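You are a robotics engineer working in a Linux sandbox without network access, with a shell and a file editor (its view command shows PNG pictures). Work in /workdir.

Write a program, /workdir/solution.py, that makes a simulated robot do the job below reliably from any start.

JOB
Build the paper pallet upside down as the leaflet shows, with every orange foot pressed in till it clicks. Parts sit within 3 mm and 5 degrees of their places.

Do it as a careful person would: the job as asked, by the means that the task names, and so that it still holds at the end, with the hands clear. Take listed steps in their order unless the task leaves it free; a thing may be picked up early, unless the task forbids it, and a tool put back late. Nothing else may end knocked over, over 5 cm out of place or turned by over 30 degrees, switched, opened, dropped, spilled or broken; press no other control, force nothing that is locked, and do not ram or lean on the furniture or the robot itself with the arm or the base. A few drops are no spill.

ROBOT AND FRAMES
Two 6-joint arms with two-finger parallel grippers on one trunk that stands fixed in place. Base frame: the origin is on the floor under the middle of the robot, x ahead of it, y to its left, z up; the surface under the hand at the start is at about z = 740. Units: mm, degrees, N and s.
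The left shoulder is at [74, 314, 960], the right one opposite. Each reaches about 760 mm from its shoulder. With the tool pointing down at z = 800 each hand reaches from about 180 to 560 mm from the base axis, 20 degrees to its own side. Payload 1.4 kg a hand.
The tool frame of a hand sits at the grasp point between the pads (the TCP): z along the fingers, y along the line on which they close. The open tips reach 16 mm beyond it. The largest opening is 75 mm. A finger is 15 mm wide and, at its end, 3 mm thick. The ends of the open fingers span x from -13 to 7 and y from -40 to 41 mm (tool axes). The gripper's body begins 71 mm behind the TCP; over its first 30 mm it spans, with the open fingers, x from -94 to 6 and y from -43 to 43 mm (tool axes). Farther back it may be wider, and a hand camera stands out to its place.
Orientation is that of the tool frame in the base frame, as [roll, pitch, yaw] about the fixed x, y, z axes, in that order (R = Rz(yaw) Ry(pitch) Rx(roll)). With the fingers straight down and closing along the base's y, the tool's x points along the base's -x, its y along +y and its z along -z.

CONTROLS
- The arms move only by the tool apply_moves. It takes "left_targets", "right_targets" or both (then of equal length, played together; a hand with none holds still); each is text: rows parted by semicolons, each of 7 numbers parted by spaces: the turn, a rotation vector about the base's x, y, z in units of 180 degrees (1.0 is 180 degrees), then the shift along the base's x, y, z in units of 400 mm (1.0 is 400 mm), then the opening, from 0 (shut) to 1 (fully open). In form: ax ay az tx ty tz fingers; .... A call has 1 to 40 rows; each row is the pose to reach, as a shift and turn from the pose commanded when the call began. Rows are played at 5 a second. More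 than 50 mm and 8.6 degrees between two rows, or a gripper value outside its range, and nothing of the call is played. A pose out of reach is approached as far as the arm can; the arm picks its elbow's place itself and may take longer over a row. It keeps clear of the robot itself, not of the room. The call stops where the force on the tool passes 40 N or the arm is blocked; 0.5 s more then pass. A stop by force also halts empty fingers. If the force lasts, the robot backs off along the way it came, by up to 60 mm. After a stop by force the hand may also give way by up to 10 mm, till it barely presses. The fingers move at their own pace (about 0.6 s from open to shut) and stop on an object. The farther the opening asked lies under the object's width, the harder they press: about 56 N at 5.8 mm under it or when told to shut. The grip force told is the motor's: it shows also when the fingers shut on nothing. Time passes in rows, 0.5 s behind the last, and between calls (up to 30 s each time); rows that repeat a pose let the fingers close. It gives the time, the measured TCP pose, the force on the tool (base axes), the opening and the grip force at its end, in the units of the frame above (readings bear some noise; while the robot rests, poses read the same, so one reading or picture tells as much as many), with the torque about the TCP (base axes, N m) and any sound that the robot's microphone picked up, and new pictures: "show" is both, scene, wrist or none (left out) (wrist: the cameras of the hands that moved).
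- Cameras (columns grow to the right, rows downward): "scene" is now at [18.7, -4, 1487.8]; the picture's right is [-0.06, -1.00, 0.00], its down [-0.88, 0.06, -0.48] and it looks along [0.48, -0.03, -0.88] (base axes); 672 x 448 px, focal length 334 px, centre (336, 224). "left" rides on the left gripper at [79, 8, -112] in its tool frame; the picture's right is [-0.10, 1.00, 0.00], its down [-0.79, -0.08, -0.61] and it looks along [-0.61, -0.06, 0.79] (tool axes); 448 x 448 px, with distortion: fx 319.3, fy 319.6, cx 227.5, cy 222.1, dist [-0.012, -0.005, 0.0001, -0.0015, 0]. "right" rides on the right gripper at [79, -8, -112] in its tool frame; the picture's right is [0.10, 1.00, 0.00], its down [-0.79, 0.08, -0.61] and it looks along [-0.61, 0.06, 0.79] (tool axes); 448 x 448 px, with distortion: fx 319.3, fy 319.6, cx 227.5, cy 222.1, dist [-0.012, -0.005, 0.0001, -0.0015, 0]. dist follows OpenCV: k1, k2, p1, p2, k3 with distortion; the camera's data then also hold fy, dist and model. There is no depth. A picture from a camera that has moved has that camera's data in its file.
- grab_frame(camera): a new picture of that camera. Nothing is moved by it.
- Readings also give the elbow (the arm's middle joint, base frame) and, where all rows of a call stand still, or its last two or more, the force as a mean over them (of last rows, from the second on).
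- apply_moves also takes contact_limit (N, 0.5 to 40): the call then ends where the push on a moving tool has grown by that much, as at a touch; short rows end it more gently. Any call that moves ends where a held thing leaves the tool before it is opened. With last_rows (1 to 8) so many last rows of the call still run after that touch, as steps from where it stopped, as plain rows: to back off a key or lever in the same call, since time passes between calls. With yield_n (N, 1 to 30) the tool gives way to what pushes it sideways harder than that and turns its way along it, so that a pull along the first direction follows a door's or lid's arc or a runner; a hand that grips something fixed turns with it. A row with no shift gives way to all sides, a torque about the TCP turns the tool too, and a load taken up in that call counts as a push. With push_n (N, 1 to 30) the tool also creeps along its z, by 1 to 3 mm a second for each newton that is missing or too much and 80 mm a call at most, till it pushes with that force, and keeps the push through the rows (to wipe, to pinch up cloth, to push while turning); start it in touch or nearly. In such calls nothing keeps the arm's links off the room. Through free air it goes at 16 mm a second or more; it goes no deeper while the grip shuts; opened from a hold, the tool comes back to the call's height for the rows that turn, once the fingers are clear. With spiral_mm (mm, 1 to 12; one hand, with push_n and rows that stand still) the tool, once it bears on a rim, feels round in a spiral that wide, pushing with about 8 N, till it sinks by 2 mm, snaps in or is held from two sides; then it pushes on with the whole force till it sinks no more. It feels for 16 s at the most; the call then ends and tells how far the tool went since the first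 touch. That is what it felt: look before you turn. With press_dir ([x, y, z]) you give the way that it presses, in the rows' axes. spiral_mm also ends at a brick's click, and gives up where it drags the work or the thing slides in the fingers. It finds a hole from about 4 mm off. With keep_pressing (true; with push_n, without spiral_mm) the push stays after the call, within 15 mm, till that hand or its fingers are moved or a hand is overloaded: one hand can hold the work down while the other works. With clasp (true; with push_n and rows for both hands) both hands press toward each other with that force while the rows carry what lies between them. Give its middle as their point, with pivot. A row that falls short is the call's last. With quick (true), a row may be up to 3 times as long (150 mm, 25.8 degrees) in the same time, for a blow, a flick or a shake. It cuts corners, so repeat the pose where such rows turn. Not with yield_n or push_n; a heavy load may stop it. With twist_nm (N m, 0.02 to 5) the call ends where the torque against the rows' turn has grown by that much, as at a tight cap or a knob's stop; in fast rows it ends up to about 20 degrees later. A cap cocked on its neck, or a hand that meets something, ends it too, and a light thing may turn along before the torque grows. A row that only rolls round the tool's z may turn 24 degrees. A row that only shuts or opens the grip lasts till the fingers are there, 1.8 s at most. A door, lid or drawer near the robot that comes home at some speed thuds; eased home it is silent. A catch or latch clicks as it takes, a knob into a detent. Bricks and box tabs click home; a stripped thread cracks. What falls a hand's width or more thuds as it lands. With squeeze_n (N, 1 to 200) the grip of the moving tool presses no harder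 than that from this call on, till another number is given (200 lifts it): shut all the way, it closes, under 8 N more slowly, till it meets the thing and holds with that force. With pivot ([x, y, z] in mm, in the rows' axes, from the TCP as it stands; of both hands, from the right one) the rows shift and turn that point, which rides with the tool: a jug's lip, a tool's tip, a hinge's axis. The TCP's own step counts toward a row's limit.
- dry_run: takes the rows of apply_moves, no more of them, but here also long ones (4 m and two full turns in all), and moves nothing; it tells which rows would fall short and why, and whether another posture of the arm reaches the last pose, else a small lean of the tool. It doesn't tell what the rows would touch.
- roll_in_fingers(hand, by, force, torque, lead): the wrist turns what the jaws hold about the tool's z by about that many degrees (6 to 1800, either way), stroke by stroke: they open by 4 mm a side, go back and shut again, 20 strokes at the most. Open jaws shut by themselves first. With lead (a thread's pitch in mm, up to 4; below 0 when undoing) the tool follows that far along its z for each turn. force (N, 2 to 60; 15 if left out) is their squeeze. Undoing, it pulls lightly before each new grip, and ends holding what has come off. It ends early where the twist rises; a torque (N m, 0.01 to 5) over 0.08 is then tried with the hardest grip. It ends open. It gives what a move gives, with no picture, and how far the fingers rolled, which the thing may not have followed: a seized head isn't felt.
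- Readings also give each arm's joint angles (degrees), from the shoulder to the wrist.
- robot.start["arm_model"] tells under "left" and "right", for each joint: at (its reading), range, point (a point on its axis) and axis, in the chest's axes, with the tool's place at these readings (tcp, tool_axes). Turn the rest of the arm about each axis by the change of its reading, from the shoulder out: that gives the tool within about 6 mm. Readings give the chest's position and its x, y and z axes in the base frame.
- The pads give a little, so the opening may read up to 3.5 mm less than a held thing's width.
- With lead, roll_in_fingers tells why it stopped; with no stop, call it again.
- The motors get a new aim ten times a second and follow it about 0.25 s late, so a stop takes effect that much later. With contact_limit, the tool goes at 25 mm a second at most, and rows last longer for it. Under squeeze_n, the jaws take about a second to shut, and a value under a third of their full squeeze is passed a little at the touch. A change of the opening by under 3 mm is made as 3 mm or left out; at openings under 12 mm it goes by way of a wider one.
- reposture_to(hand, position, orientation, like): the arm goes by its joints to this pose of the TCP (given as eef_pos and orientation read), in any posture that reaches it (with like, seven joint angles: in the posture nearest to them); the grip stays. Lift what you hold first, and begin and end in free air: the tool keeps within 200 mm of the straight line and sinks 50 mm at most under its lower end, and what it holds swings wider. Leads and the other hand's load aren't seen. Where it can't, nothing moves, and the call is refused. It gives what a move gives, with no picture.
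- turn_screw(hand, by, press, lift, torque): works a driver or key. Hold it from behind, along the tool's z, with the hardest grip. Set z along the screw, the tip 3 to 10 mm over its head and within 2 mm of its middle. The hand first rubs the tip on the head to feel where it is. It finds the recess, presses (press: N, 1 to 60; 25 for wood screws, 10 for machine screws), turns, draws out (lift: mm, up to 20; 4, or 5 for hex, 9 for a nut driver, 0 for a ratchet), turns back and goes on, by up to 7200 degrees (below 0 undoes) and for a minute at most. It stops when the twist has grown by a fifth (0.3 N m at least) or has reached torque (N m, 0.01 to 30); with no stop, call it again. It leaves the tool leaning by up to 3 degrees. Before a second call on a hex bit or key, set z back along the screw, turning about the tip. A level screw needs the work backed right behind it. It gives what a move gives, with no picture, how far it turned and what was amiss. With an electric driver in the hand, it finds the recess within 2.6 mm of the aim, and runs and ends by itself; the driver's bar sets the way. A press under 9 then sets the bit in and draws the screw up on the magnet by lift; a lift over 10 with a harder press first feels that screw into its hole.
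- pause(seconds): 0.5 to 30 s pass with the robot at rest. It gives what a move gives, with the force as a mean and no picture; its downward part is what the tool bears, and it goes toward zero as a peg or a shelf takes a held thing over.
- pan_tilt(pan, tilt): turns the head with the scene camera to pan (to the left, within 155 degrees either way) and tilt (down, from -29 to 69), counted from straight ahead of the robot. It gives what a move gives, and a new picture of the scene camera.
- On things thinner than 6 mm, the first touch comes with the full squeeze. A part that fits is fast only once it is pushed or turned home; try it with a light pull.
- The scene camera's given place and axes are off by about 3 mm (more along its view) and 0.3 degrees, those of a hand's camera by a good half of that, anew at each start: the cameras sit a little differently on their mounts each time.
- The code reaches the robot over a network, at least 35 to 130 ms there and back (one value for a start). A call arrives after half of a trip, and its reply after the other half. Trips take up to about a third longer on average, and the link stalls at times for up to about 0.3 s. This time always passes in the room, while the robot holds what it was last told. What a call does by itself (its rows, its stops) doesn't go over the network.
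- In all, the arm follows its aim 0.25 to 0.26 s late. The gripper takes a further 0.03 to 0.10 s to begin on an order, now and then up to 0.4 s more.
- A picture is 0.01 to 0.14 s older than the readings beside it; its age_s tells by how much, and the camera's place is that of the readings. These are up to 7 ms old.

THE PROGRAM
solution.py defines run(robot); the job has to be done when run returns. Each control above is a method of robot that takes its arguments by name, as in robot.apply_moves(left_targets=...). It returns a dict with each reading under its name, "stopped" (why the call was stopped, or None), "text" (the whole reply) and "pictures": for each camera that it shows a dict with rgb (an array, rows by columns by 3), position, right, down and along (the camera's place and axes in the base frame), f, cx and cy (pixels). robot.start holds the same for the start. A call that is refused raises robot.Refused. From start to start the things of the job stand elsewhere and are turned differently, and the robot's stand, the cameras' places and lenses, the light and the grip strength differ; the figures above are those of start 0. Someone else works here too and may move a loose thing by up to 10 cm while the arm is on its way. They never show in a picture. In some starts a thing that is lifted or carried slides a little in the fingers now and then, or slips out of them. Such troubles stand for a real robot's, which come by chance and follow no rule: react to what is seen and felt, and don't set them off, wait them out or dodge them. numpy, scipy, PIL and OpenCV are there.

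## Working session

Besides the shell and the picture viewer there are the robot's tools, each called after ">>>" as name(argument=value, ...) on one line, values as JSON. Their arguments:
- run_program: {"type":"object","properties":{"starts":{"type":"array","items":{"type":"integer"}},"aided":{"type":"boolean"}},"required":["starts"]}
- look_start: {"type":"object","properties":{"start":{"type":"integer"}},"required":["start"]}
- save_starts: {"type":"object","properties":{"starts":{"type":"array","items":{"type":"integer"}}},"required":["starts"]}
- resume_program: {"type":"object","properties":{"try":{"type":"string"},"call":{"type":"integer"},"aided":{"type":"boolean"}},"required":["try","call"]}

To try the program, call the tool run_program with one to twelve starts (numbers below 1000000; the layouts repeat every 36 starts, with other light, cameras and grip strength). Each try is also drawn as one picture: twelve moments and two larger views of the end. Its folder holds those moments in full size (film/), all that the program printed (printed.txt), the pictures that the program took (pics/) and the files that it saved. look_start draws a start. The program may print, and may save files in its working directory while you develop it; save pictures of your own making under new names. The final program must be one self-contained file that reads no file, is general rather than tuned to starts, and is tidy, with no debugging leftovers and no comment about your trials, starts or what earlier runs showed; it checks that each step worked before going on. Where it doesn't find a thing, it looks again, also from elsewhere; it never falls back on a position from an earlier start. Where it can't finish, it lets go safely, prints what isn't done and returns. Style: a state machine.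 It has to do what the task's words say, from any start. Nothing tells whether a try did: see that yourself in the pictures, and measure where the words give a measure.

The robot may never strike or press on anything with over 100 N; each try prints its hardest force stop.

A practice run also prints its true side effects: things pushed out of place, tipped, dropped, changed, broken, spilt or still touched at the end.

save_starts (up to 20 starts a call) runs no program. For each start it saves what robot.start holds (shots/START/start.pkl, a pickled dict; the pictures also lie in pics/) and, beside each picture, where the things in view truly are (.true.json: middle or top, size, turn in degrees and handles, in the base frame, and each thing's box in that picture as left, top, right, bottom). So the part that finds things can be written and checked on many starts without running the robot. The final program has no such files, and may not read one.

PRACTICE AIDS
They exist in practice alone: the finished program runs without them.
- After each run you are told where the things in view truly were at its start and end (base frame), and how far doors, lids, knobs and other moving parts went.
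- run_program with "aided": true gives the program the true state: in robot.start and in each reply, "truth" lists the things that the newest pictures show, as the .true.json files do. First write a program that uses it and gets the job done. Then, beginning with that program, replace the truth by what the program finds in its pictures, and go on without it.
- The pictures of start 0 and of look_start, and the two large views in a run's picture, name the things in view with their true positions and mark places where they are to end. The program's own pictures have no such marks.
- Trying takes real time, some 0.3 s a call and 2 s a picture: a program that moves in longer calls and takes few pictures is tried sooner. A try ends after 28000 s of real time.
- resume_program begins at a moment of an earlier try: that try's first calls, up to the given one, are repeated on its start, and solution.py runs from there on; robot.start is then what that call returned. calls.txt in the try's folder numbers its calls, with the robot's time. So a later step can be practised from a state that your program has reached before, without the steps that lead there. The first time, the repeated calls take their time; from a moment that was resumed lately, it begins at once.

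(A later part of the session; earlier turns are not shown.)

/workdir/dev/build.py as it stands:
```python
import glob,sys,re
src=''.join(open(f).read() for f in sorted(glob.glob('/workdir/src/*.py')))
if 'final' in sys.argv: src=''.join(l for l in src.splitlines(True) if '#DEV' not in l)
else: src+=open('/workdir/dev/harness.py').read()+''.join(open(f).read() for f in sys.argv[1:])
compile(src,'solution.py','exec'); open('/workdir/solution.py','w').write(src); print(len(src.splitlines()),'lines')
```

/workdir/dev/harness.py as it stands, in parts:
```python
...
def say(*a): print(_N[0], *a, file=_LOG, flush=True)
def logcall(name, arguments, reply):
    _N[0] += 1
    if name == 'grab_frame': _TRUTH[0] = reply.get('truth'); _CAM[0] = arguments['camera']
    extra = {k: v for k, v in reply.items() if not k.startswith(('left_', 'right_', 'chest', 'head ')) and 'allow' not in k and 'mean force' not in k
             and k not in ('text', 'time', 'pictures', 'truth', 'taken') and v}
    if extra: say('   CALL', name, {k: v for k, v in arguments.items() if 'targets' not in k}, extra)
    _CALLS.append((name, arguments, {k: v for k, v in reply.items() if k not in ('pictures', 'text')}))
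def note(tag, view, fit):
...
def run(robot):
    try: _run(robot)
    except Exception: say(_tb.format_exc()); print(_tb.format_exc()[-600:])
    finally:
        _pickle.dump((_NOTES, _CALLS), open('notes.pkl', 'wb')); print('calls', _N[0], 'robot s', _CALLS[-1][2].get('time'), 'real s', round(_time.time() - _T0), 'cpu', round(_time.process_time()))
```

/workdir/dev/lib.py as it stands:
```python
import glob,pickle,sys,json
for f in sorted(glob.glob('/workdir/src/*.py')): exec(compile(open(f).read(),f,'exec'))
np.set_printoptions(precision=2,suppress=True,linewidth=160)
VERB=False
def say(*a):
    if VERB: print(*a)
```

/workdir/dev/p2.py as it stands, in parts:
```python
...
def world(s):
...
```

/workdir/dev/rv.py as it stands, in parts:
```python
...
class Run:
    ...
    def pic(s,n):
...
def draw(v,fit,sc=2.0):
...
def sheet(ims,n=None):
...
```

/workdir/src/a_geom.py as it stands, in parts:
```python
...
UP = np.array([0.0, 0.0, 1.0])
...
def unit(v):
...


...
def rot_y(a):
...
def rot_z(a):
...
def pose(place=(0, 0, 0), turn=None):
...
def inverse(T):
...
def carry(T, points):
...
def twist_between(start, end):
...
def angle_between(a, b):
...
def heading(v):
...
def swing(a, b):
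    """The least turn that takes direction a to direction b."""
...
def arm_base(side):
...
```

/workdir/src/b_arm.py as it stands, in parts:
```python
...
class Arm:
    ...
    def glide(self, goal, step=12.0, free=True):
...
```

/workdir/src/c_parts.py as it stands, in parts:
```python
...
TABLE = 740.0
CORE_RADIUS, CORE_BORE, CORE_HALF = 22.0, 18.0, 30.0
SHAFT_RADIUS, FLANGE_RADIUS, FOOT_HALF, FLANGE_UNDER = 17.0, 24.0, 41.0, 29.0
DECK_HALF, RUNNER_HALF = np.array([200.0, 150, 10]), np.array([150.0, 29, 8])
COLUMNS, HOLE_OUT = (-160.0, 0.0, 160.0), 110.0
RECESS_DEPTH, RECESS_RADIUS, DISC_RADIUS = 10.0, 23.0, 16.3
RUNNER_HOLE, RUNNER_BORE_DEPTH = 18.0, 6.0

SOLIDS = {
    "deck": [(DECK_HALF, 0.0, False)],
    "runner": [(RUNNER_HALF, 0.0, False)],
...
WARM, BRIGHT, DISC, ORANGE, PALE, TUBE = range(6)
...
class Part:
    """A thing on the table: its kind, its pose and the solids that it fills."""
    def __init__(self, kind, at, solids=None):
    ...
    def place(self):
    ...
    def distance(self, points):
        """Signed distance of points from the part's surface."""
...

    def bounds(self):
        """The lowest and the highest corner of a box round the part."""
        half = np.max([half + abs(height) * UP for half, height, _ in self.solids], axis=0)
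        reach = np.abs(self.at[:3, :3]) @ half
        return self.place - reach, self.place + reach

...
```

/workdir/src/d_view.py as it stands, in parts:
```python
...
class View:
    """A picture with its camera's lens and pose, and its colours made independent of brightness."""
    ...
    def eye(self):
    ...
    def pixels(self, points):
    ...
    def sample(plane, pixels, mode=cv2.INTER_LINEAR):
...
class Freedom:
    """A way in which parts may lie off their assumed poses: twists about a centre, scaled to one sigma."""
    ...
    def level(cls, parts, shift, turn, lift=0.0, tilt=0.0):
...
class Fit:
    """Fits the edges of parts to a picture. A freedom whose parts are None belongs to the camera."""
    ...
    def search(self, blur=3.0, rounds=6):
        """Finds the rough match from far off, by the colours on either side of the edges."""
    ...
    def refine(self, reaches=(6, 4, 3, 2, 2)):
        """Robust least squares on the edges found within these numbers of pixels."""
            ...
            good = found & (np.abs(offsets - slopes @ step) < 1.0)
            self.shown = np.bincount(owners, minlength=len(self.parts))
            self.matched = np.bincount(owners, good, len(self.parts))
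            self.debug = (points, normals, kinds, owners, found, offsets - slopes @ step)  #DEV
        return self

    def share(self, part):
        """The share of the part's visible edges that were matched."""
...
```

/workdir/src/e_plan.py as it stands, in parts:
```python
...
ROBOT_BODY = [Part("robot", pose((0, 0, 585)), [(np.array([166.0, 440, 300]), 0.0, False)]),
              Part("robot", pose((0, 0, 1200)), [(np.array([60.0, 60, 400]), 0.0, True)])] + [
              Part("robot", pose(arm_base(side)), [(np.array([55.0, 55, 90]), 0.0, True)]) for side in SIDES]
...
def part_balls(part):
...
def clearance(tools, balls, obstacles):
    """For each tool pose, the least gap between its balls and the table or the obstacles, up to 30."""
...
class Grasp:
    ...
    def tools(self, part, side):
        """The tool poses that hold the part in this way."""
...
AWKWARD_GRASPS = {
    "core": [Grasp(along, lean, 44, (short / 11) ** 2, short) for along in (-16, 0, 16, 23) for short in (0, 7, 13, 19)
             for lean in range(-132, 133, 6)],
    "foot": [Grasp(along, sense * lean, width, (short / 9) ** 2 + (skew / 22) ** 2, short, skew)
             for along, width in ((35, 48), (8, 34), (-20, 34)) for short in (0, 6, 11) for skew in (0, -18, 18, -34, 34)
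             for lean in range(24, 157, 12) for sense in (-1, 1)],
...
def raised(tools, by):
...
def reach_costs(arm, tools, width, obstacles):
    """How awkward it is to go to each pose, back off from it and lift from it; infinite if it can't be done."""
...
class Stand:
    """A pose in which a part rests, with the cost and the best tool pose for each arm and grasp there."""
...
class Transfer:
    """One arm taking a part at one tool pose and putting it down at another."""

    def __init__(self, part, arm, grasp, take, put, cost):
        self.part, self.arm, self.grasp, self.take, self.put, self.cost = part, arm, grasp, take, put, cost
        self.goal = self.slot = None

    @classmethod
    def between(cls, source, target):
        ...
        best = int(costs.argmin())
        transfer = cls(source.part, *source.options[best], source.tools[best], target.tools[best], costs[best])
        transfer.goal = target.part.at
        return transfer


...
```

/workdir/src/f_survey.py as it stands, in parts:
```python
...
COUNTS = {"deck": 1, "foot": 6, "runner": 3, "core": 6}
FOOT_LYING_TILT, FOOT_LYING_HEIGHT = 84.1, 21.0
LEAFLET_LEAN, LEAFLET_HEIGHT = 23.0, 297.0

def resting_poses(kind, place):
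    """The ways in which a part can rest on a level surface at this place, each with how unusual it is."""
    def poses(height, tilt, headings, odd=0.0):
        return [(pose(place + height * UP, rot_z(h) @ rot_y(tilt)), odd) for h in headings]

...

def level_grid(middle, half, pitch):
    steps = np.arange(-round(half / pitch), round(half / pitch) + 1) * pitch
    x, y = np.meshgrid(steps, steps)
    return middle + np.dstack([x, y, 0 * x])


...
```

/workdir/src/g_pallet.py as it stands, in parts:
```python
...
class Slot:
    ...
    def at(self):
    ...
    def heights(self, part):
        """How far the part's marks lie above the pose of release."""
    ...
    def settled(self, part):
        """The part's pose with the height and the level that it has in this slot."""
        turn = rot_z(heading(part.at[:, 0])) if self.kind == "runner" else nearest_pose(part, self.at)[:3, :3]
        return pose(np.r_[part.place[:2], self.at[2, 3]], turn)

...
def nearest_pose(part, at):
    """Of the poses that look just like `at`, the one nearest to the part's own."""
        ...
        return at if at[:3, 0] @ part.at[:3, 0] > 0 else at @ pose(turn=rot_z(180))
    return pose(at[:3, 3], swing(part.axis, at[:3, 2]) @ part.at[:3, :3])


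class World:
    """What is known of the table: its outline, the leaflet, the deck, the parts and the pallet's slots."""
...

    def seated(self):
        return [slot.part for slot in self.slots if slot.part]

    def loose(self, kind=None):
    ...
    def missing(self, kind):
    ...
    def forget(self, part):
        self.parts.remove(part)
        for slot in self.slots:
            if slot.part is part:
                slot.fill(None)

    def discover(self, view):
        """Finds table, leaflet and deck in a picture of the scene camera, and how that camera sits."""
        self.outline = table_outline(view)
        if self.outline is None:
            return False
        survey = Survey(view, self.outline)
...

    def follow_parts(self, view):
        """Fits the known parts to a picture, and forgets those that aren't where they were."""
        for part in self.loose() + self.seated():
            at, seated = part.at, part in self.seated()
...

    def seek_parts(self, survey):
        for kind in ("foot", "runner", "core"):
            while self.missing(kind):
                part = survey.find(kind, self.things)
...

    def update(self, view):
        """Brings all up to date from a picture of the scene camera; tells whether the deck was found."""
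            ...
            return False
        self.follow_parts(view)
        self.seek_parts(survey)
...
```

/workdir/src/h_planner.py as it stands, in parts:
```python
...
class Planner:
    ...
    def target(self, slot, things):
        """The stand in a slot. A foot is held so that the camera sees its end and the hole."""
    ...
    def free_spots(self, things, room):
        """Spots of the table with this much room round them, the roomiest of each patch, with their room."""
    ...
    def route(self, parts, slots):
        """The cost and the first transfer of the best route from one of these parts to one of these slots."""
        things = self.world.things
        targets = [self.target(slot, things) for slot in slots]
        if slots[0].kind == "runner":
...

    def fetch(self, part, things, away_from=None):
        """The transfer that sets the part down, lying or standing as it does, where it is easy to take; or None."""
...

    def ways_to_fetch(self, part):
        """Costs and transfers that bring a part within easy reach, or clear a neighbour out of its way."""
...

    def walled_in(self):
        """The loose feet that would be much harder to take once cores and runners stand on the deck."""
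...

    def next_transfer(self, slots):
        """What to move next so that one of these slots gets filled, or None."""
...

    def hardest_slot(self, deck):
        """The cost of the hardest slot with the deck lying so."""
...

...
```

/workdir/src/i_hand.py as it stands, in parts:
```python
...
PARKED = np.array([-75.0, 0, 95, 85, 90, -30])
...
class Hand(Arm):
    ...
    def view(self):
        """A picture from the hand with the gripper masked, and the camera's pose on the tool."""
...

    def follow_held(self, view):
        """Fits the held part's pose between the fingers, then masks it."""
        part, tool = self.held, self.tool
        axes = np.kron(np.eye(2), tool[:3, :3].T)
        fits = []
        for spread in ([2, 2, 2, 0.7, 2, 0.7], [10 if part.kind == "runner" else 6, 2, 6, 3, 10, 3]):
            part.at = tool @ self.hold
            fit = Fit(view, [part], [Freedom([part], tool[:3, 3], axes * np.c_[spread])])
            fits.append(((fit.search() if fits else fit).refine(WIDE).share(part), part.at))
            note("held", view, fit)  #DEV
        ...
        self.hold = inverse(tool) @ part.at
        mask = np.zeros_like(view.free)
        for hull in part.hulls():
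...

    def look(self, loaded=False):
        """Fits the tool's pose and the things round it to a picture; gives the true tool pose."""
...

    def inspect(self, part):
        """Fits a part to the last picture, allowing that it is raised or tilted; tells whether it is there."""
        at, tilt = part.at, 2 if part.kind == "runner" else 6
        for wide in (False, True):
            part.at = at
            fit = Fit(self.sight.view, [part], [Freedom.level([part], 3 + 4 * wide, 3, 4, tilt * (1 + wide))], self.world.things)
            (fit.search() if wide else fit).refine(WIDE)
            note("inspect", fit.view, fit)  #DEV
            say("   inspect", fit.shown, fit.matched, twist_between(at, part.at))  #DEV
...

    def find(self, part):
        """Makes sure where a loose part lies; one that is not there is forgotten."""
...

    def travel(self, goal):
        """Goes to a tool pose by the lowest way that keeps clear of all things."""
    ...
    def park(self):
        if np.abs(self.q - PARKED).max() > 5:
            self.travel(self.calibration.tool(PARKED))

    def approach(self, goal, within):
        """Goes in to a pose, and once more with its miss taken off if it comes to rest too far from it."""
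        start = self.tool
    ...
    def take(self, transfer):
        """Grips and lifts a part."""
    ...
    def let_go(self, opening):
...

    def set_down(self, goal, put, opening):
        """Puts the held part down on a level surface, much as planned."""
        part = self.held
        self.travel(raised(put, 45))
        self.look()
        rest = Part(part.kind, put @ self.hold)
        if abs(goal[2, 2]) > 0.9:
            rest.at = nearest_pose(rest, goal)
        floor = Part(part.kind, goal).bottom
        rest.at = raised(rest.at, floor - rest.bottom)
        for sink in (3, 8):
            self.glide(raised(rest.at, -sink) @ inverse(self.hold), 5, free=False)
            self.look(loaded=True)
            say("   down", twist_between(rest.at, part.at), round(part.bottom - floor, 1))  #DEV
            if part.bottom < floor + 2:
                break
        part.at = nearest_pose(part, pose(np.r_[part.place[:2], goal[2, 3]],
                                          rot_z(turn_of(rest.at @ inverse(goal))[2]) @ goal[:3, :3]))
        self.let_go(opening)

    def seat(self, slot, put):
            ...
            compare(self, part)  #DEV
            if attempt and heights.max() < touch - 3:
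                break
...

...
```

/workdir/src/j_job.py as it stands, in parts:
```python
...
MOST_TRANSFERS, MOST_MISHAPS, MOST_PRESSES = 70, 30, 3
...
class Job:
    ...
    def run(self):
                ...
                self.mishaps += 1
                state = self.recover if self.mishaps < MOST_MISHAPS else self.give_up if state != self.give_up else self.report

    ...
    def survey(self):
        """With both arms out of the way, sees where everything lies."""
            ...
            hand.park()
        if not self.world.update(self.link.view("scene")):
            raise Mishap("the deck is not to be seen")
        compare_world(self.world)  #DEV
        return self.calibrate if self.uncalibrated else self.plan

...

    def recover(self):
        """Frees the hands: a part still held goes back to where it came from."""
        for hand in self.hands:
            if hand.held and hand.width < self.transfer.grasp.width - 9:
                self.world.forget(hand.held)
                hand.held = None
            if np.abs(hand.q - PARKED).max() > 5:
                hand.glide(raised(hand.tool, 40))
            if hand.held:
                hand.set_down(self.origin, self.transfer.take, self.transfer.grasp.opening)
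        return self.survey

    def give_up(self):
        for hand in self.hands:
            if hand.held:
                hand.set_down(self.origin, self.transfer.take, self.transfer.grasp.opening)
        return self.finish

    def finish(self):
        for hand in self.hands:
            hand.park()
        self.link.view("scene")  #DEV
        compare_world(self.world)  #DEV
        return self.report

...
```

View /workdir/dev/a.png

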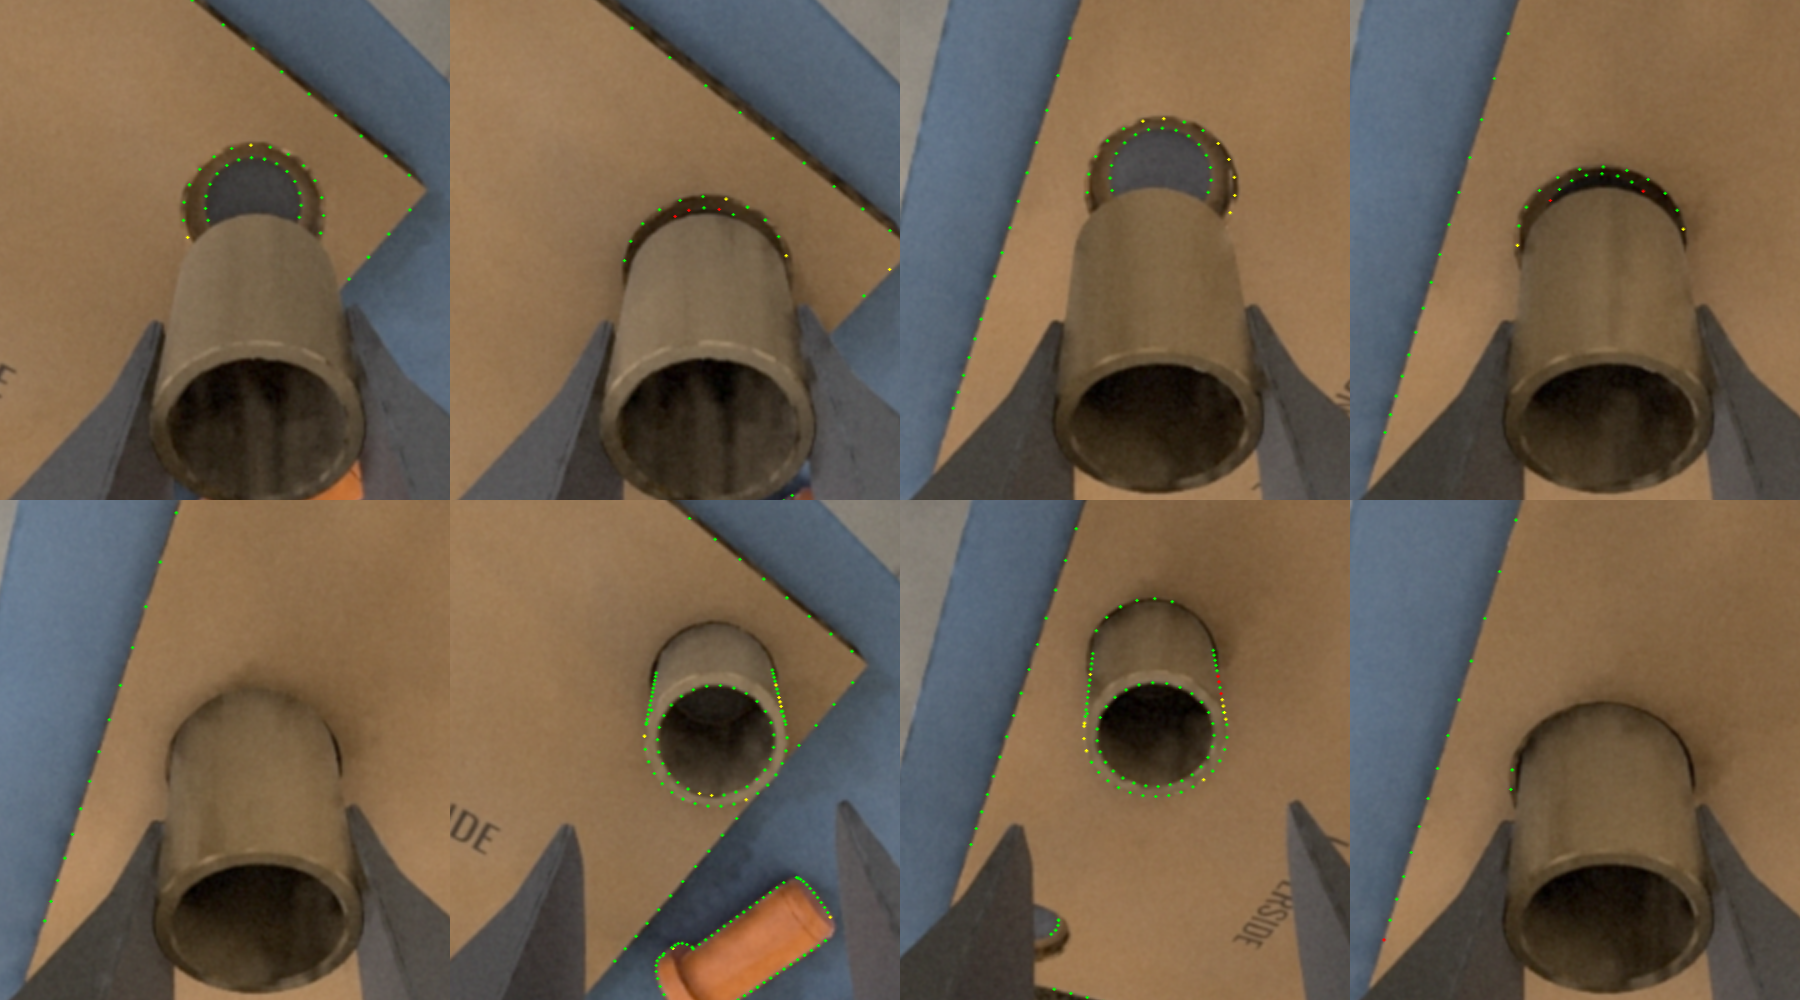

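```bash
cd /workdir; sed -i 's/RECESS_DEPTH, RECESS_RADIUS, DISC_RADIUS = 10.0, 23.0, 16.3/RECESS_DEPTH, RECESS_RADIUS, DISC_RADIUS = 10.0, 23.3, 16.3/' src/c_parts.py; cat > dev/t5.py <<'E'
exec(open('/workdir/dev/rv.py').read())
R=Run(sys.argv[1]); ims=[]
for n,c in enumerate(R.C,1):
    if c[0]=='grab_frame' and c[1]['camera']=='scene':
        w=World(); v=View(R.pic(n)); w.discover(v); v.camera=v.camera@w.scene_error; out=[]
        T=[t for t in c[2]['truth'] if 'core' in t['name']]
        for sl in w.slots[:6]:
            p=Part('core',sl.at); f=Fit(v,[p],[Freedom.level([p],1.5,1)],[w.deck]).refine((2,2))
            d=min(np.linalg.norm(sl.at[:3,3]-t['centre']) for t in T)
            out.append('%s%.2f'%('*' if d<9 else ' ',f.share(p)))
        print(n,out)
E
python dev/t5.py runs/015_start6
```

```text
4 [' 0.27', ' 0.25', ' 0.19', ' 0.24', ' 0.18', ' 0.15']
37 [' 0.26', ' 0.25', ' 0.19', ' 0.23', ' 0.16', '*0.53']
59 [' 0.27', ' 0.24', ' 0.19', '*0.45', ' 0.16', '*0.50']
83 [' 0.23', ' 0.30', ' 0.19', '*0.52', ' 0.22', '*0.67']
111 [' 0.23', ' 0.27', ' 0.19', ' 0.48', ' 0.19', '*0.57']
132 [' 0.28', ' 0.32', ' 0.23', '*0.43', ' 0.18', '*0.55']
151 [' 0.28', ' 0.28', ' 0.22', '*0.45', '*0.57', '*0.58']
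176 [' 0.24', ' 0.20', ' 0.22', '*0.53', '*0.62', '*0.53']
199 [' 0.26', ' 0.36', ' 0.24', ' 0.28', '*0.72', '*0.69']
220 [' 0.24', ' 0.41', '*0.47', ' 0.27', '*0.66', '*0.67']
236 [' 0.23', ' 0.48', '*0.50', ' 0.28', '*0.73', '*0.68']
273 [' 0.26', ' 0.36', '*0.50', ' 0.28', '*0.62', '*0.67']
310 [' 0.23', ' 0.39', '*0.59', ' 0.30', '*0.74', '*0.64']
329 ['*0.53', ' 0.40', '*0.55', ' 0.26', '*0.70', '*0.59']
330 ['*0.59', ' 0.36', '*0.54', ' 0.30', '*0.73', '*0.56']
```

```bash
cd /workdir; cat > dev/t6.py <<'E'
exec(open('/workdir/dev/rv.py').read())
R=Run('runs/015_start6'); ims=[]
for n in (59,151):
    w=World(); v=View(R.pic(n)); w.discover(v); v.camera=v.camera@w.scene_error
    P=[Part('core',sl.at) for sl in w.slots[:6]]; f=Fit(v,P,[Freedom.level([p],1.5,1) for p in P],[w.deck]).refine((2,2))
    ims.append(draw(v,f,5)[800:1450,1300:2200]); f.__dict__.pop('debug'); ims.append(draw(v,f,5)[800:1450,1300:2200])
sheet(ims,2)
E
python dev/t6.py
```

```text
(no output)
```

View /workdir/dev/a.png

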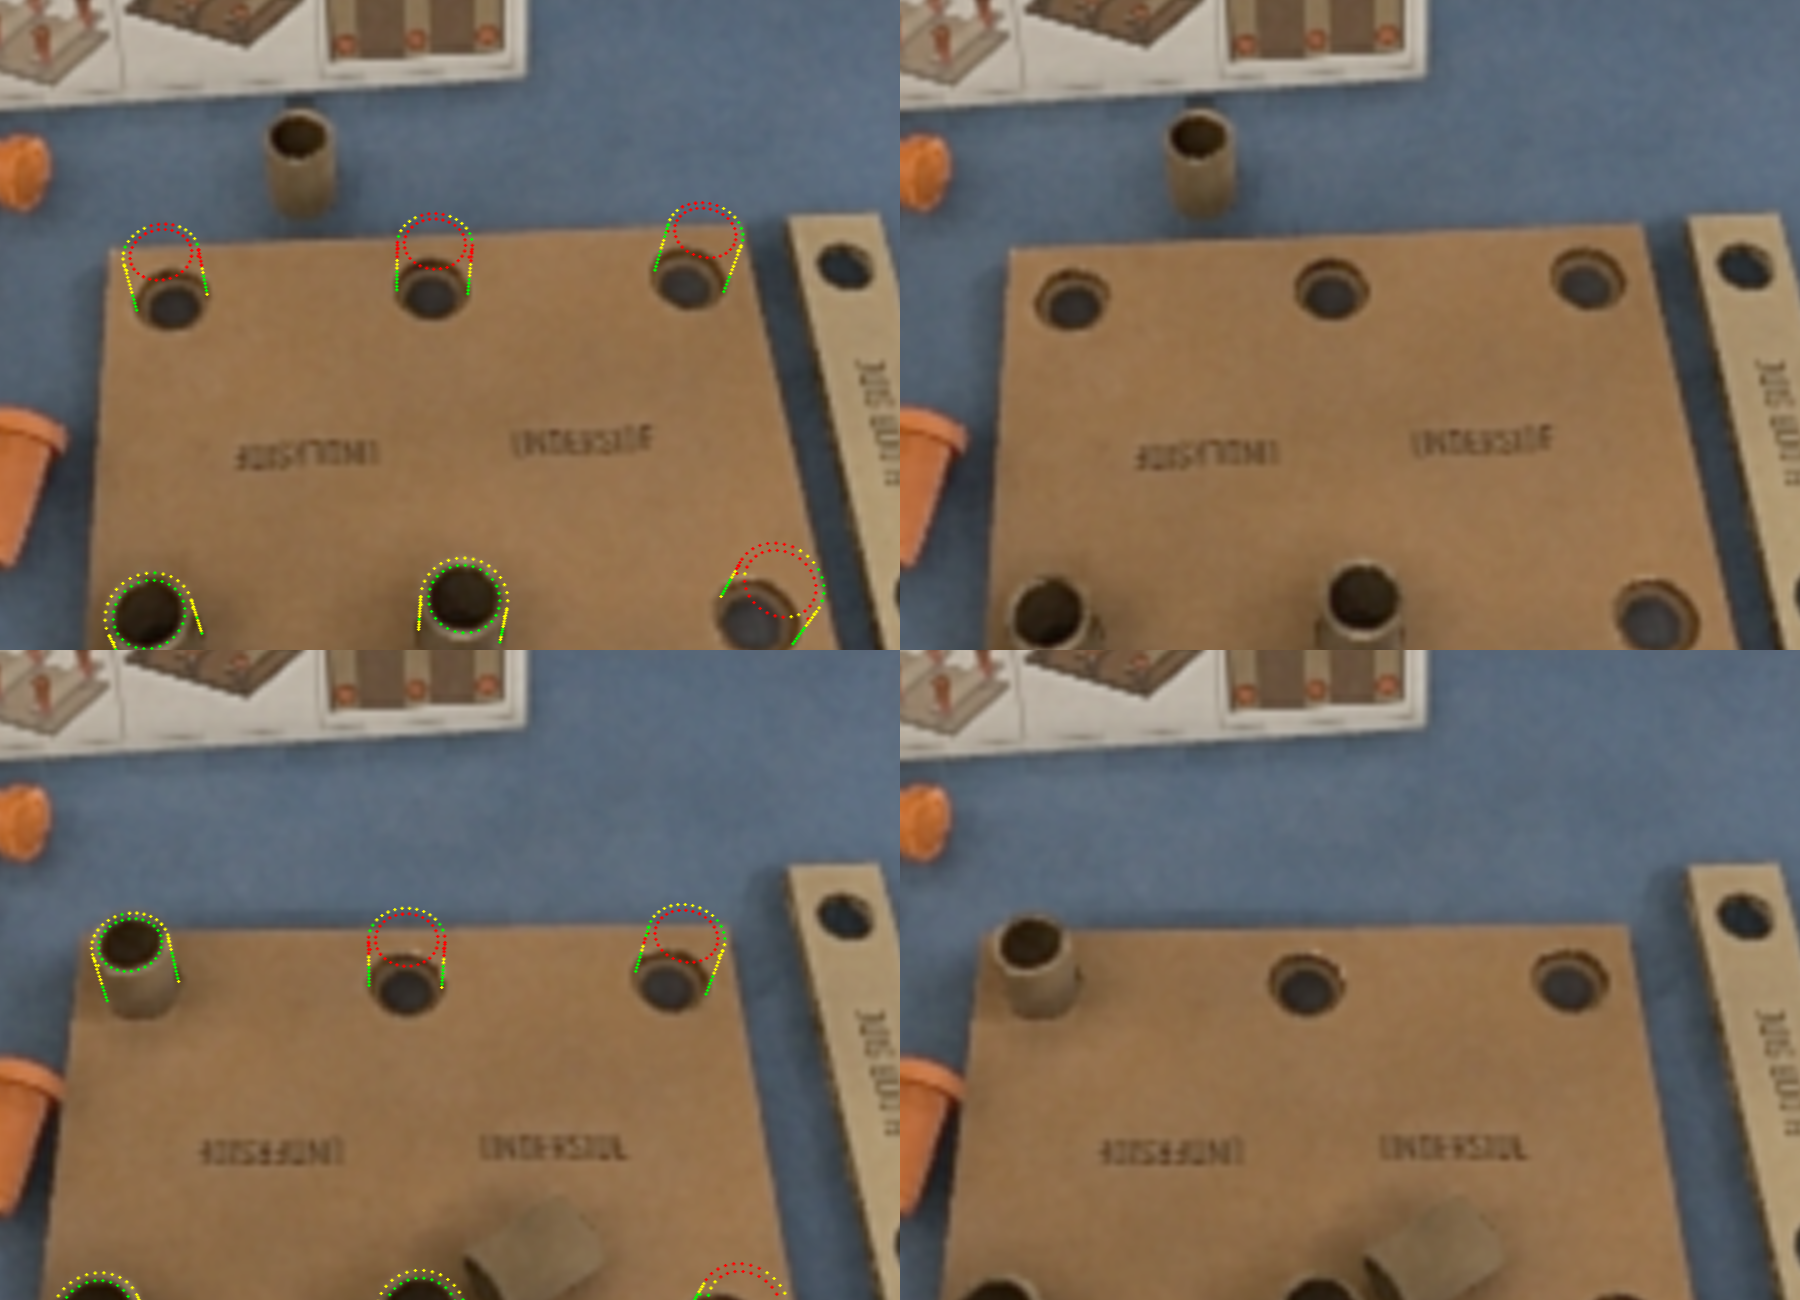

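```bash
cd /workdir; python - <<'E'
def sub(p,old,new,n=1):
    s=open(p).read(); assert old in s,(p,old); open(p,'w').write(s.replace(old,new,n))
def between(p,a,b,new):
    s=open(p).read(); i=s.index(a); j=s.index(b,i) if b else len(s); open(p,'w').write(s[:i]+new+s[j:])
sub('src/d_view.py','''            self.shown = np.bincount(owners, minlength=len(self.parts))
            self.matched = np.bincount(owners, good, len(self.parts))
''','''            behind = self.view.sample(self.view.warmth, self.view.pixels(points + 3 * normals / scale[:, None]))
            telling = np.where((kinds == TUBE) & (behind > 0.15), 0.3, 1)
            self.shown = np.bincount(owners, telling, len(self.parts))
            self.matched = np.bincount(owners, telling * good, len(self.parts))
''')
open('src/d_view.py','a').write('''

def best_fit(view, part, freedoms, screens):
    """Fits one part with ever wider freedoms till it matches, searching for the last; gives the share matched."""
    start, best = part.at, (0.0, part.at)
    for freedom in freedoms:
        part.at = start
        fit = Fit(view, [part], [freedom], screens)
        share = (fit.search() if freedom is freedoms[-1] else fit).refine((5, 4, 3, 2, 2)).share(part)
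        say("      fit", round(share, 2), fit.shown, twist_between(start, part.at))  #DEV
        if share > best[0] + 0.07:
            best = (share, part.at)
            note("part", view, fit)  #DEV
        if best[0] > 0.8:
            break
    part.at = best[1] if best[0] > 0.45 else start
    return best[0]
''')
between('src/i_hand.py','    def follow_held','        mask = np.zeros_like','''    def follow_held(self, view):
        """Fits the held part's pose between the fingers, then masks it."""
        part, tool = self.held, self.tool
        axes = np.kron(np.eye(2), tool[:3, :3].T)
        spreads = ([1.5, 2, 1.5, 0.7, 1.5, 0.7], [10 if part.kind == "runner" else 6, 2, 6, 3, 10, 3])
        part.at = tool @ self.hold
        best_fit(view, part, [Freedom([part], tool[:3, 3], axes * np.c_[spread]) for spread in spreads], self.world.things)
        self.hold = inverse(tool) @ part.at
''')
between('src/i_hand.py','    def inspect','    def find','''    def inspect(self, part):
        """Fits a part to the last picture, allowing that it is raised or tilted; tells whether it is there."""
        tilt = 2 if part.kind == "runner" else 6
        freedoms = [Freedom.level([part], 1.5, 0.7, 0.5), Freedom.level([part], 3, 2, 4, tilt),
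                    Freedom.level([part], 7, 4, 5, 2 * tilt)]
        return best_fit(self.sight.view, part, freedoms[part.kind == "runner":], self.world.things) > 0.6

''')
sub('src/i_hand.py','''            if attempt and heights.max() < touch - 3:''','''            if error[2] > (touch + 12 if attempt else 10):
                return False
            if attempt and heights.max() < touch - 3:''')
between('src/i_hand.py','    def set_down','    def seat','''    def set_down(self, goal, put, opening):
        """Puts the held part down on a level surface, much as planned."""
        part = self.held
        self.travel(raised(put, 45))
        self.look()
        rest = Part(part.kind, put @ self.hold)
        if abs(goal[2, 2]) > 0.9:
            rest.at = nearest_pose(rest, goal)
        floor = Part(part.kind, goal).bottom
        rest.at = raised(rest.at, floor - rest.bottom)
        for sink in (3, 8):
            self.glide(raised(rest.at, -sink) @ inverse(self.hold), 5, free=False)
            self.look(loaded=True)
            say("   down", twist_between(rest.at, part.at), round(part.bottom - floor, 1))  #DEV
            if part.bottom < floor + 2:
                break
        part.at = part.at_rest(floor)
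        self.let_go(opening)

''')
sub('src/g_pallet.py','''    return pose(at[:3, 3], swing(part.axis, at[:3, 2]) @ part.at[:3, :3])''','''    reversed_ = part.kind == "core" and part.axis @ at[:3, 2] < 0
    return pose(at[:3, 3], swing(part.axis, -at[:3, 2] if reversed_ else at[:3, 2]) @ part.at[:3, :3])''')
sub('src/g_pallet.py','''        turn = rot_z(heading(part.at[:, 0])) if self.kind == "runner" else nearest_pose(part, self.at)[:3, :3]
        return pose(np.r_[part.place[:2], self.at[2, 3]], turn)''','''        return pose(np.r_[part.place[:2], self.at[2, 3]], rot_z(heading(part.at[:, 0])))''')
sub('src/g_pallet.py','''        for kind in ("foot", "runner", "core"):
            while''','''        for slot in self.slots:
            part = Part(slot.kind, slot.at)
            if (self.missing(slot.kind) and all(support.part for support in slot.supports)
                    and not any(other.kind == slot.kind and other.distance(part.place) < 10 for other in self.parts)
                    and Fit(survey.view, [part], [Freedom.level([part], 3, 2, 3)], self.things).refine((3, 2, 2)).share(part) > 0.6):
                say("found in slot", part.kind, part.place)  #DEV
                self.parts.append(part)
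        for kind in ("foot", "runner", "core"):
            while''')
# resting attitudes
sub('src/c_parts.py','''
SOLIDS = {''','''
# For each kind, the ways it can rest: the tilt of its axis and the height of its middle.
RESTS = {"deck": [(0, DECK_HALF[2])], "runner": [(0, RUNNER_HALF[2])], "core": [(0, CORE_HALF), (90, CORE_RADIUS)],
         "foot": [(0, FOOT_HALF), (84.1, 21.0), (180, FOOT_HALF)]}

SOLIDS = {''')
sub('src/c_parts.py','''    def bounds(self):''','''    def at_rest(self, floor):
        """The pose in which the part comes to rest when it is let go on a level surface."""
        lean = angle_between(self.axis, UP)
        lean = min(lean, 180 - lean) if self.kind == "core" else lean
        tilt, height = min(RESTS[self.kind], key=lambda rest: abs(rest[0] - lean))
        way = self.axis if 0 < tilt < 180 else self.at[:3, 0]
        return pose(np.r_[self.place[:2], floor + height], rot_z(heading(way)) @ rot_y(tilt))

    def bounds(self):''')
between('src/f_survey.py','FOOT_LYING_TILT, FOOT','LEAFLET_LEAN,','')
between('src/f_survey.py','    def poses(height','\n\ndef level_grid','''    poses = []
    for tilt, height in RESTS[kind]:
        if kind in ("deck", "runner"):
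            headings = range(0, 180, 3)
        else:
            headings = range(0, 180 if kind == "core" else 360, 12) if 0 < tilt < 180 else [0]
        odd = {90: 0.1, 180: 0.05}.get(tilt, 0.0)
        poses += [(pose(place + height * UP, rot_z(turn) @ rot_y(tilt)), odd) for turn in headings]
    return poses
''')
between('src/h_planner.py','    def fetch','    def ways_to_fetch','''    def placement(self, part, arm, grasp, take, spots, others):
        """The transfer that sets the part, held at this tool pose, down on the handiest of these spots."""
        across = unit(take[:3, 1] - part.axis * (take[:3, 1] @ part.axis))
        level = np.array([np.cross(across, part.axis), across, part.axis]) @ part.at[:3, :3]
        rests = [(sense * tilt, height) for tilt, height in RESTS[part.kind][:2] for sense in ((1, -1) if tilt else (1,))]
        rests += [(180, CORE_HALF)] * (part.kind == "core")
        goals = np.array([pose(spot + height * UP, rot_z(turn) @ rot_y(tilt) @ level)
                          for spot, _ in spots for tilt, height in rests for turn in range(0, 360, 20)])
        puts, out = goals @ inverse(part.at) @ take, (goals[:, :3, 3] - arm_base(arm.side))[:, :2]
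        costs = np.repeat([math.exp((48 - gap) / 20) for _, gap in spots], len(goals) // len(spots))
        costs += ((np.linalg.norm(out, axis=1) - 400) / 130) ** 2 + 0.4 * (1 + (unit(out) * goals[:, :2, 2]).sum(axis=1))
        costs += 3.0 * (part.kind == "core") * (np.abs(goals[:, 2, 2]) < 0.5)
        costs += 0.5 * reach_costs(arm, puts, grasp.opening, others + ROBOT_BODY)
        for best in np.argsort(costs)[:np.isfinite(costs).sum()]:
            if clearance(raised(goals[best], 8)[None], part_balls(part), others)[0] > 0:
                return Transfer(part, arm, grasp, take, puts[best], costs[best], goals[best])
        return None

    def spots_for(self, part, others):
        return self.free_spots(others, 60 if part.kind == "runner" else 48)

    def set_aside(self, hand, grasp):
        """The transfer that frees a hand of what it holds, or None."""
        part = Part(hand.held.kind, hand.tool @ hand.hold)
        others = [thing for thing in self.world.things if thing is not hand.held]
        spots = self.spots_for(part, others)
        return self.placement(part, hand, grasp, hand.tool, spots, others) if spots else None

    def fetch(self, part, things, away_from=None):
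        """The transfer that sets the part down where it is easy to take, or None."""
        others = [thing for thing in things if thing is not part]
        stand = Stand(part, self.arms, AWKWARD_GRASPS[part.kind], things + ROBOT_BODY)
        spots = [(spot, gap) for spot, gap in self.spots_for(part, others)
                 if away_from is None or np.linalg.norm(spot - away_from) > 200]
        best = None
        for option in np.argsort(stand.costs)[:8] if spots else ():
            if stand.costs[option] < (best.cost if best else np.inf):
                transfer = self.placement(part, *stand.options[option], stand.tools[option], spots, others)
                if transfer:
                    transfer.cost += stand.costs[option]
                    best = transfer if best is None or transfer.cost < best.cost else best
        return best

''')
sub('src/e_plan.py','''    def __init__(self, part, arm, grasp, take, put, cost):
        self.part, self.arm, self.grasp, self.take, self.put, self.cost = part, arm, grasp, take, put, cost
        self.goal = self.slot = None
''','''    def __init__(self, part, arm, grasp, take, put, cost, goal=None):
        self.part, self.arm, self.grasp, self.take, self.put = part, arm, grasp, take, put
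        self.cost, self.goal, self.slot = cost, goal, None
''')
sub('src/e_plan.py','''        transfer = cls(source.part, *source.options[best], source.tools[best], target.tools[best], costs[best])
        transfer.goal = target.part.at
        return transfer
''','''        return cls(source.part, *source.options[best], source.tools[best], target.tools[best], costs[best], target.part.at)
''')
between('src/h_planner.py','    def next_transfer','    def hardest_slot','''    def in_the_way(self, slots):
        """The loose parts that lie where the parts of these slots have to go."""
        points = np.vstack([carry(raised(slot.at, up), part_balls(slot)[:, :3]) for slot in slots for up in (0, 30)])
        room = 12 if slots[0].kind == "runner" else 28
        return [part for part in self.world.loose() if part.distance(points).min() < room]

    def next_transfer(self, slots):
        """What to move next so that one of these slots gets filled, or None."""
        ways = [] if self.world.seated() else [way for foot in self.walled_in() for way in self.ways_to_fetch(foot)]
        ways = [way for way in ways if way[0] < 10]
        if not ways:
            parts = self.in_the_way(slots)[:1] or self.world.loose(slots[0].kind)
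            ways = [self.route([part for part in parts if part.kind == slots[0].kind], slots)]
            if ways[0][0] > 6.5:
                ways += [(cost + 3.5, fetch) for part in parts for cost, fetch in self.ways_to_fetch(part)]
        cost, best = min(ways, key=lambda way: way[0])
        return best if np.isfinite(cost) else None

''')
sub('src/h_planner.py','''        things = self.world.things
        targets = [self.target(slot, things) for slot in slots]''','''        things = self.world.things
        targets = [self.target(slot, [thing for thing in things if [thing] != parts]) for slot in slots]''')
between('src/j_job.py','    def recover','    def finish','''    def recover(self):
        """Lifts the hands clear, and forgets a part that has left the fingers."""
        for hand in self.hands:
            if hand.held and hand.width < self.transfer.grasp.width - 9:
                self.world.forget(hand.held)
                hand.held = None
            if np.abs(hand.q - PARKED).max() > 5 and hand.tool[2, 3] < TABLE + 180:
                hand.glide(raised(hand.tool, 40))
        return self.survey

    def set_aside(self):
        """Frees a hand that still holds a part after a mishap."""
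        hand, grasp = self.transfer.arm, self.transfer.grasp
        aside = self.planner.set_aside(hand, grasp)
        if aside:
            hand.set_down(aside.goal, aside.put, grasp.opening)
        else:
            hand.set_down(self.origin, self.transfer.take, grasp.opening)
        return self.survey if self.mishaps < MOST_MISHAPS else self.finish

    def give_up(self):
        return self.set_aside if any(hand.held for hand in self.hands) else self.finish

''')
sub('src/j_job.py','''        return self.calibrate if self.uncalibrated else self.plan''','''        if any(hand.held for hand in self.hands):
            return self.set_aside
        return self.calibrate if self.uncalibrated else self.plan''')
sub('src/j_job.py','''        if not self.world.update(self.link.view("scene")):''','''        if not self.world.update(self.link.view("scene"), [hand.held for hand in self.hands]):''')
sub('src/j_job.py','''state = self.recover if self.mishaps < MOST_MISHAPS else self.give_up if state != self.give_up else self.report''','''spare = MOST_MISHAPS - self.mishaps
                state = self.recover if spare > 0 else self.give_up if spare > -3 else self.report''')
sub('src/g_pallet.py','def follow_parts(self, view):','def follow_parts(self, view, held):')
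sub('src/g_pallet.py','for part in self.loose() + self.seated():','for part in [part for part in self.parts if part not in held]:')
sub('src/g_pallet.py','def update(self, view):','def update(self, view, held):')
sub('src/g_pallet.py','self.follow_parts(view)','self.follow_parts(view, held)')
sub('src/i_hand.py','''            self.travel(self.calibration.tool(PARKED))
''','''            self.travel(self.calibration.tool(PARKED))
        if self.held:
            self.held.at = self.tool @ self.hold
''')
sub('dev/harness.py',"'taken') and v}","'taken', 'stops so far') and not k.startswith('stopped in') and v}")
sub('dev/harness.py',"_CALLS[-1][2].get('time')","[c[2]['time'] for c in _CALLS if 'time' in c[2]][-1]")
E
grep -n FOOT_LYING src/*.py; python dev/t5.py runs/015_start6 | head -8; python dev/build.py; echo 'def note(*a): pass' >> dev/lib.py; time python dev/p2.py 6 0 13
```

```text
4 [' 0.19', ' 0.21', ' 0.11', ' 0.15', ' 0.10', ' 0.13']
37 [' 0.19', ' 0.21', ' 0.11', ' 0.14', ' 0.10', '*0.75']
59 [' 0.19', ' 0.19', ' 0.11', '*0.71', ' 0.10', '*0.73']
83 [' 0.16', ' 0.23', ' 0.11', '*0.74', ' 0.12', '*0.82']
111 [' 0.15', ' 0.19', ' 0.11', ' 0.34', ' 0.11', '*0.77']
132 [' 0.20', ' 0.25', ' 0.15', '*0.69', ' 0.11', '*0.74']
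151 [' 0.20', ' 0.20', ' 0.15', '*0.71', '*0.62', '*0.75']
176 [' 0.14', ' 0.16', ' 0.15', '*0.75', '*0.66', '*0.70']
1974 lines
6 11s 21 h0.3 + + +
0 9s 20 h0.4 + [14:fL(764,421)a35l36s11k-18:2.7] [17:fL(764,262)a35l36s6k-34:3.5]
13 19s 24 h0.4 cL-62:3.9 + + fL-78^:4.9 + + [21:fL(691,218)a35l60s11k0:2.4]
real	0m38.948s
user	0m43.839s
sys	0m1.135s
```

```bash
cd /workdir; sed -i 's/self.things).refine((3, 2, 2)).share(part) > 0.6):/self.things).refine((3, 2, 2)).share(part) > 0.5):/' src/g_pallet.py; python dev/build.py
```

```text
1974 lines
```

>>> run_program(starts=[6,9], aided=true)

```text
start 6: the program ran to its end; ended at 622 s after 237 calls; force stops 0; side effects: none; picture: runs/016_start6/film.png
truly, at the start (base frame, mm): pallet deck middle [395.0, -41.0, 750.0], turned -88.0 degrees; pallet core middle [275.0, 246.0, 770.0], turned -22.0 degrees; pallet core middle [332.0, 405.0, 770.0], turned -172.0 degrees; pallet core middle [342.0, 514.0, 770.0], turned 121.0 degrees; pallet core middle [594.0, 46.0, 770.0], turned 95.0 degrees; pallet core middle [446.0, 451.0, 770.0], turned -96.0 degrees; pallet core middle [542.0, 434.0, 770.0], turned 37.0 degrees; pallet runner middle [413.0, -300.0, 748.0], turned -89.0 degrees; pallet runner middle [450.0, -422.0, 748.0], turned -90.0 degrees; pallet runner middle [384.0, -558.0, 748.0], turned 102.0 degrees; pallet foot middle [369.0, 208.0, 761.0], turned -103.0 degrees; pallet foot middle [508.0, 307.0, 761.0], turned -144.0 degrees; pallet foot middle [411.0, 313.0, 761.0], turned -89.0 degrees; pallet foot middle [256.0, 364.0, 761.0], turned 21.0 degrees; pallet foot middle [604.0, 260.0, 761.0], turned 134.0 degrees; pallet foot middle [638.0, 387.0, 761.0], turned -58.0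 degrees
truly, at the end (base frame, mm): pallet deck middle [395.0, -41.0, 750.0], turned -88.0 degrees; pallet core middle [275.0, 246.0, 770.0], turned -22.0 degrees; pallet core middle [332.0, 405.0, 770.0], turned -172.0 degrees; pallet core middle [342.0, 514.0, 770.0], turned 121.0 degrees; pallet core middle [594.0, 46.0, 770.0], turned 95.0 degrees; pallet core middle [446.0, 451.0, 770.0], turned -96.0 degrees; pallet core middle [542.0, 434.0, 770.0], turned 37.0 degrees; pallet runner middle [413.0, -300.0, 748.0], turned -89.0 degrees; pallet runner middle [450.0, -422.0, 748.0], turned -90.0 degrees; pallet runner middle [384.0, -558.0, 748.0], turned 102.0 degrees; pallet foot middle [369.0, 208.0, 761.0], turned -103.0 degrees; pallet foot middle [508.0, 307.0, 761.0], turned -144.0 degrees; pallet foot middle [411.0, 313.0, 761.0], turned -89.0 degrees; pallet foot middle [256.0, 364.0, 761.0], turned 21.0 degrees; pallet foot middle [604.0, 260.0, 761.0], turned 134.0 degrees; pallet foot middle [638.0, 387.0, 761.0], turned -58.0 degrees
Trouble: a core is not where it was
Trouble: the fingers missed a core
Trouble: the fingers missed a core
Trouble: a core is not where it was
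Trouble: the fingers missed a core
Trouble: the fingers missed a core
Trouble: a core is not where it was
Trouble: a core is not where it was
Trouble: a core is not where it was
Trouble: a core is not where it was
Trouble: the fingers missed a core
Trouble: a core is not where it was
Trouble: a core is not where it was
Trouble: a core is not where it was
Trouble: the fingers missed a core
Trouble: a core is not where it was
Trouble: a core is not where it was
Trouble: the fingers missed a core
Trouble: the fingers missed a core
Trouble: the fingers missed a core
Trouble: a core is not where it was
Trouble: a core is not where it was
Trouble: the fingers missed a core
Trouble: the fingers missed a core
Trouble: a core is not where it was
Trouble: a core is not where it was
Trouble: a core is not where it was
Trouble: a core is not where it was
Trouble: a core is not where it was
Trouble: a core is not where it was
Not done: 6 of the core parts not in place, 3 of the runner parts not in place, 6 of the foot parts not in place, 6 feet not clicked in
calls 237 robot s 622.0 real s 279 cpu 102

start 9: the program ran to its end; ended at 508 s after 167 calls; force stops 0; side effects: none; picture: runs/016_start9/film.png
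truly, at the start (base frame, mm): pallet deck middle [375.0, -30.0, 750.0], turned -90.0 degrees; pallet core middle [273.0, 387.0, 770.0], turned -78.0 degrees; pallet core middle [203.0, 464.0, 770.0], turned -5.0 degrees; pallet core middle [590.0, 475.0, 770.0], turned -36.0 degrees; pallet core middle [210.0, 252.0, 770.0], turned 171.0 degrees; pallet core middle [421.0, 329.0, 770.0], turned -117.0 degrees; pallet core middle [586.0, 216.0, 770.0], turned 74.0 degrees; pallet runner middle [391.0, -289.0, 748.0], turned -86.0 degrees; pallet runner middle [371.0, -388.0, 748.0], turned -91.0 degrees; pallet runner middle [397.0, -535.0, 748.0], turned -120.0 degrees; pallet foot middle [293.0, 520.0, 761.0], turned -2.0 degrees; pallet foot middle [363.0, 439.0, 761.0], turned 118.0 degrees; pallet foot middle [328.0, 285.0, 761.0], turned -6.0 degrees; pallet foot middle [461.0, 223.0, 761.0], turned -123.0 degrees; pallet foot middle [654.0, 364.0, 761.0], turned 11.0 degrees; pallet foot middle [530.0, 364.0, 761.0], turned 65.0 degrees
truly, at the end (base frame, mm): pallet deck middle [375.0, -30.0, 750.0], turned -90.0 degrees; pallet core middle [273.0, 387.0, 770.0], turned -78.0 degrees; pallet core middle [203.0, 464.0, 770.0], turned -5.0 degrees; pallet core middle [590.0, 475.0, 770.0], turned -36.0 degrees; pallet core middle [210.0, 252.0, 770.0], turned 171.0 degrees; pallet core middle [421.0, 329.0, 770.0], turned -117.0 degrees; pallet core middle [586.0, 216.0, 770.0], turned 74.0 degrees; pallet runner middle [391.0, -289.0, 748.0], turned -86.0 degrees; pallet runner middle [371.0, -388.0, 748.0], turned -91.0 degrees; pallet runner middle [397.0, -535.0, 748.0], turned -120.0 degrees; pallet foot middle [293.0, 520.0, 761.0], turned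 -2.0 degrees; pallet foot middle [363.0, 439.0, 761.0], turned 118.0 degrees; pallet foot middle [328.0, 285.0, 761.0], turned -6.0 degrees; pallet foot middle [461.0, 223.0, 761.0], turned -123.0 degrees; pallet foot middle [654.0, 364.0, 761.0], turned 11.0 degrees; pallet foot middle [530.0, 364.0, 761.0], turned 65.0 degrees
Trouble: a core is not where it was
Trouble: a core is not where it was
Trouble: a core is not where it was
Trouble: a core is not where it was
Trouble: a core is not where it was
Trouble: a core is not where it was
Trouble: a core is not where it was
Trouble: a core is not where it was
Trouble: a core is not where it was
Trouble: a core is not where it was
Trouble: a core is not where it was
Trouble: a core is not where it was
Trouble: a core is not where it was
Trouble: a core is not where it was
Trouble: a core is not where it was
Trouble: a core is not where it was
Trouble: a core is not where it was
Trouble: a core is not where it was
Trouble: a core is not where it was
Trouble: a core is not where it was
Trouble: a core is not where it was
Trouble: a core is not where it was
Trouble: a core is not where it was
Trouble: a core is not where it was
Trouble: a core is not where it was
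Trouble: a core is not where it was
Trouble: a core is not where it was
Trouble: a core is not where it was
Trouble: a core is not where it was
Trouble: a core is not where it was
Not done: 6 of the core parts not in place, 3 of the runner parts not in place, 6 of the foot parts not in place, 6 feet not clicked in
calls 167 robot s 507.6 real s 250 cpu 108
```

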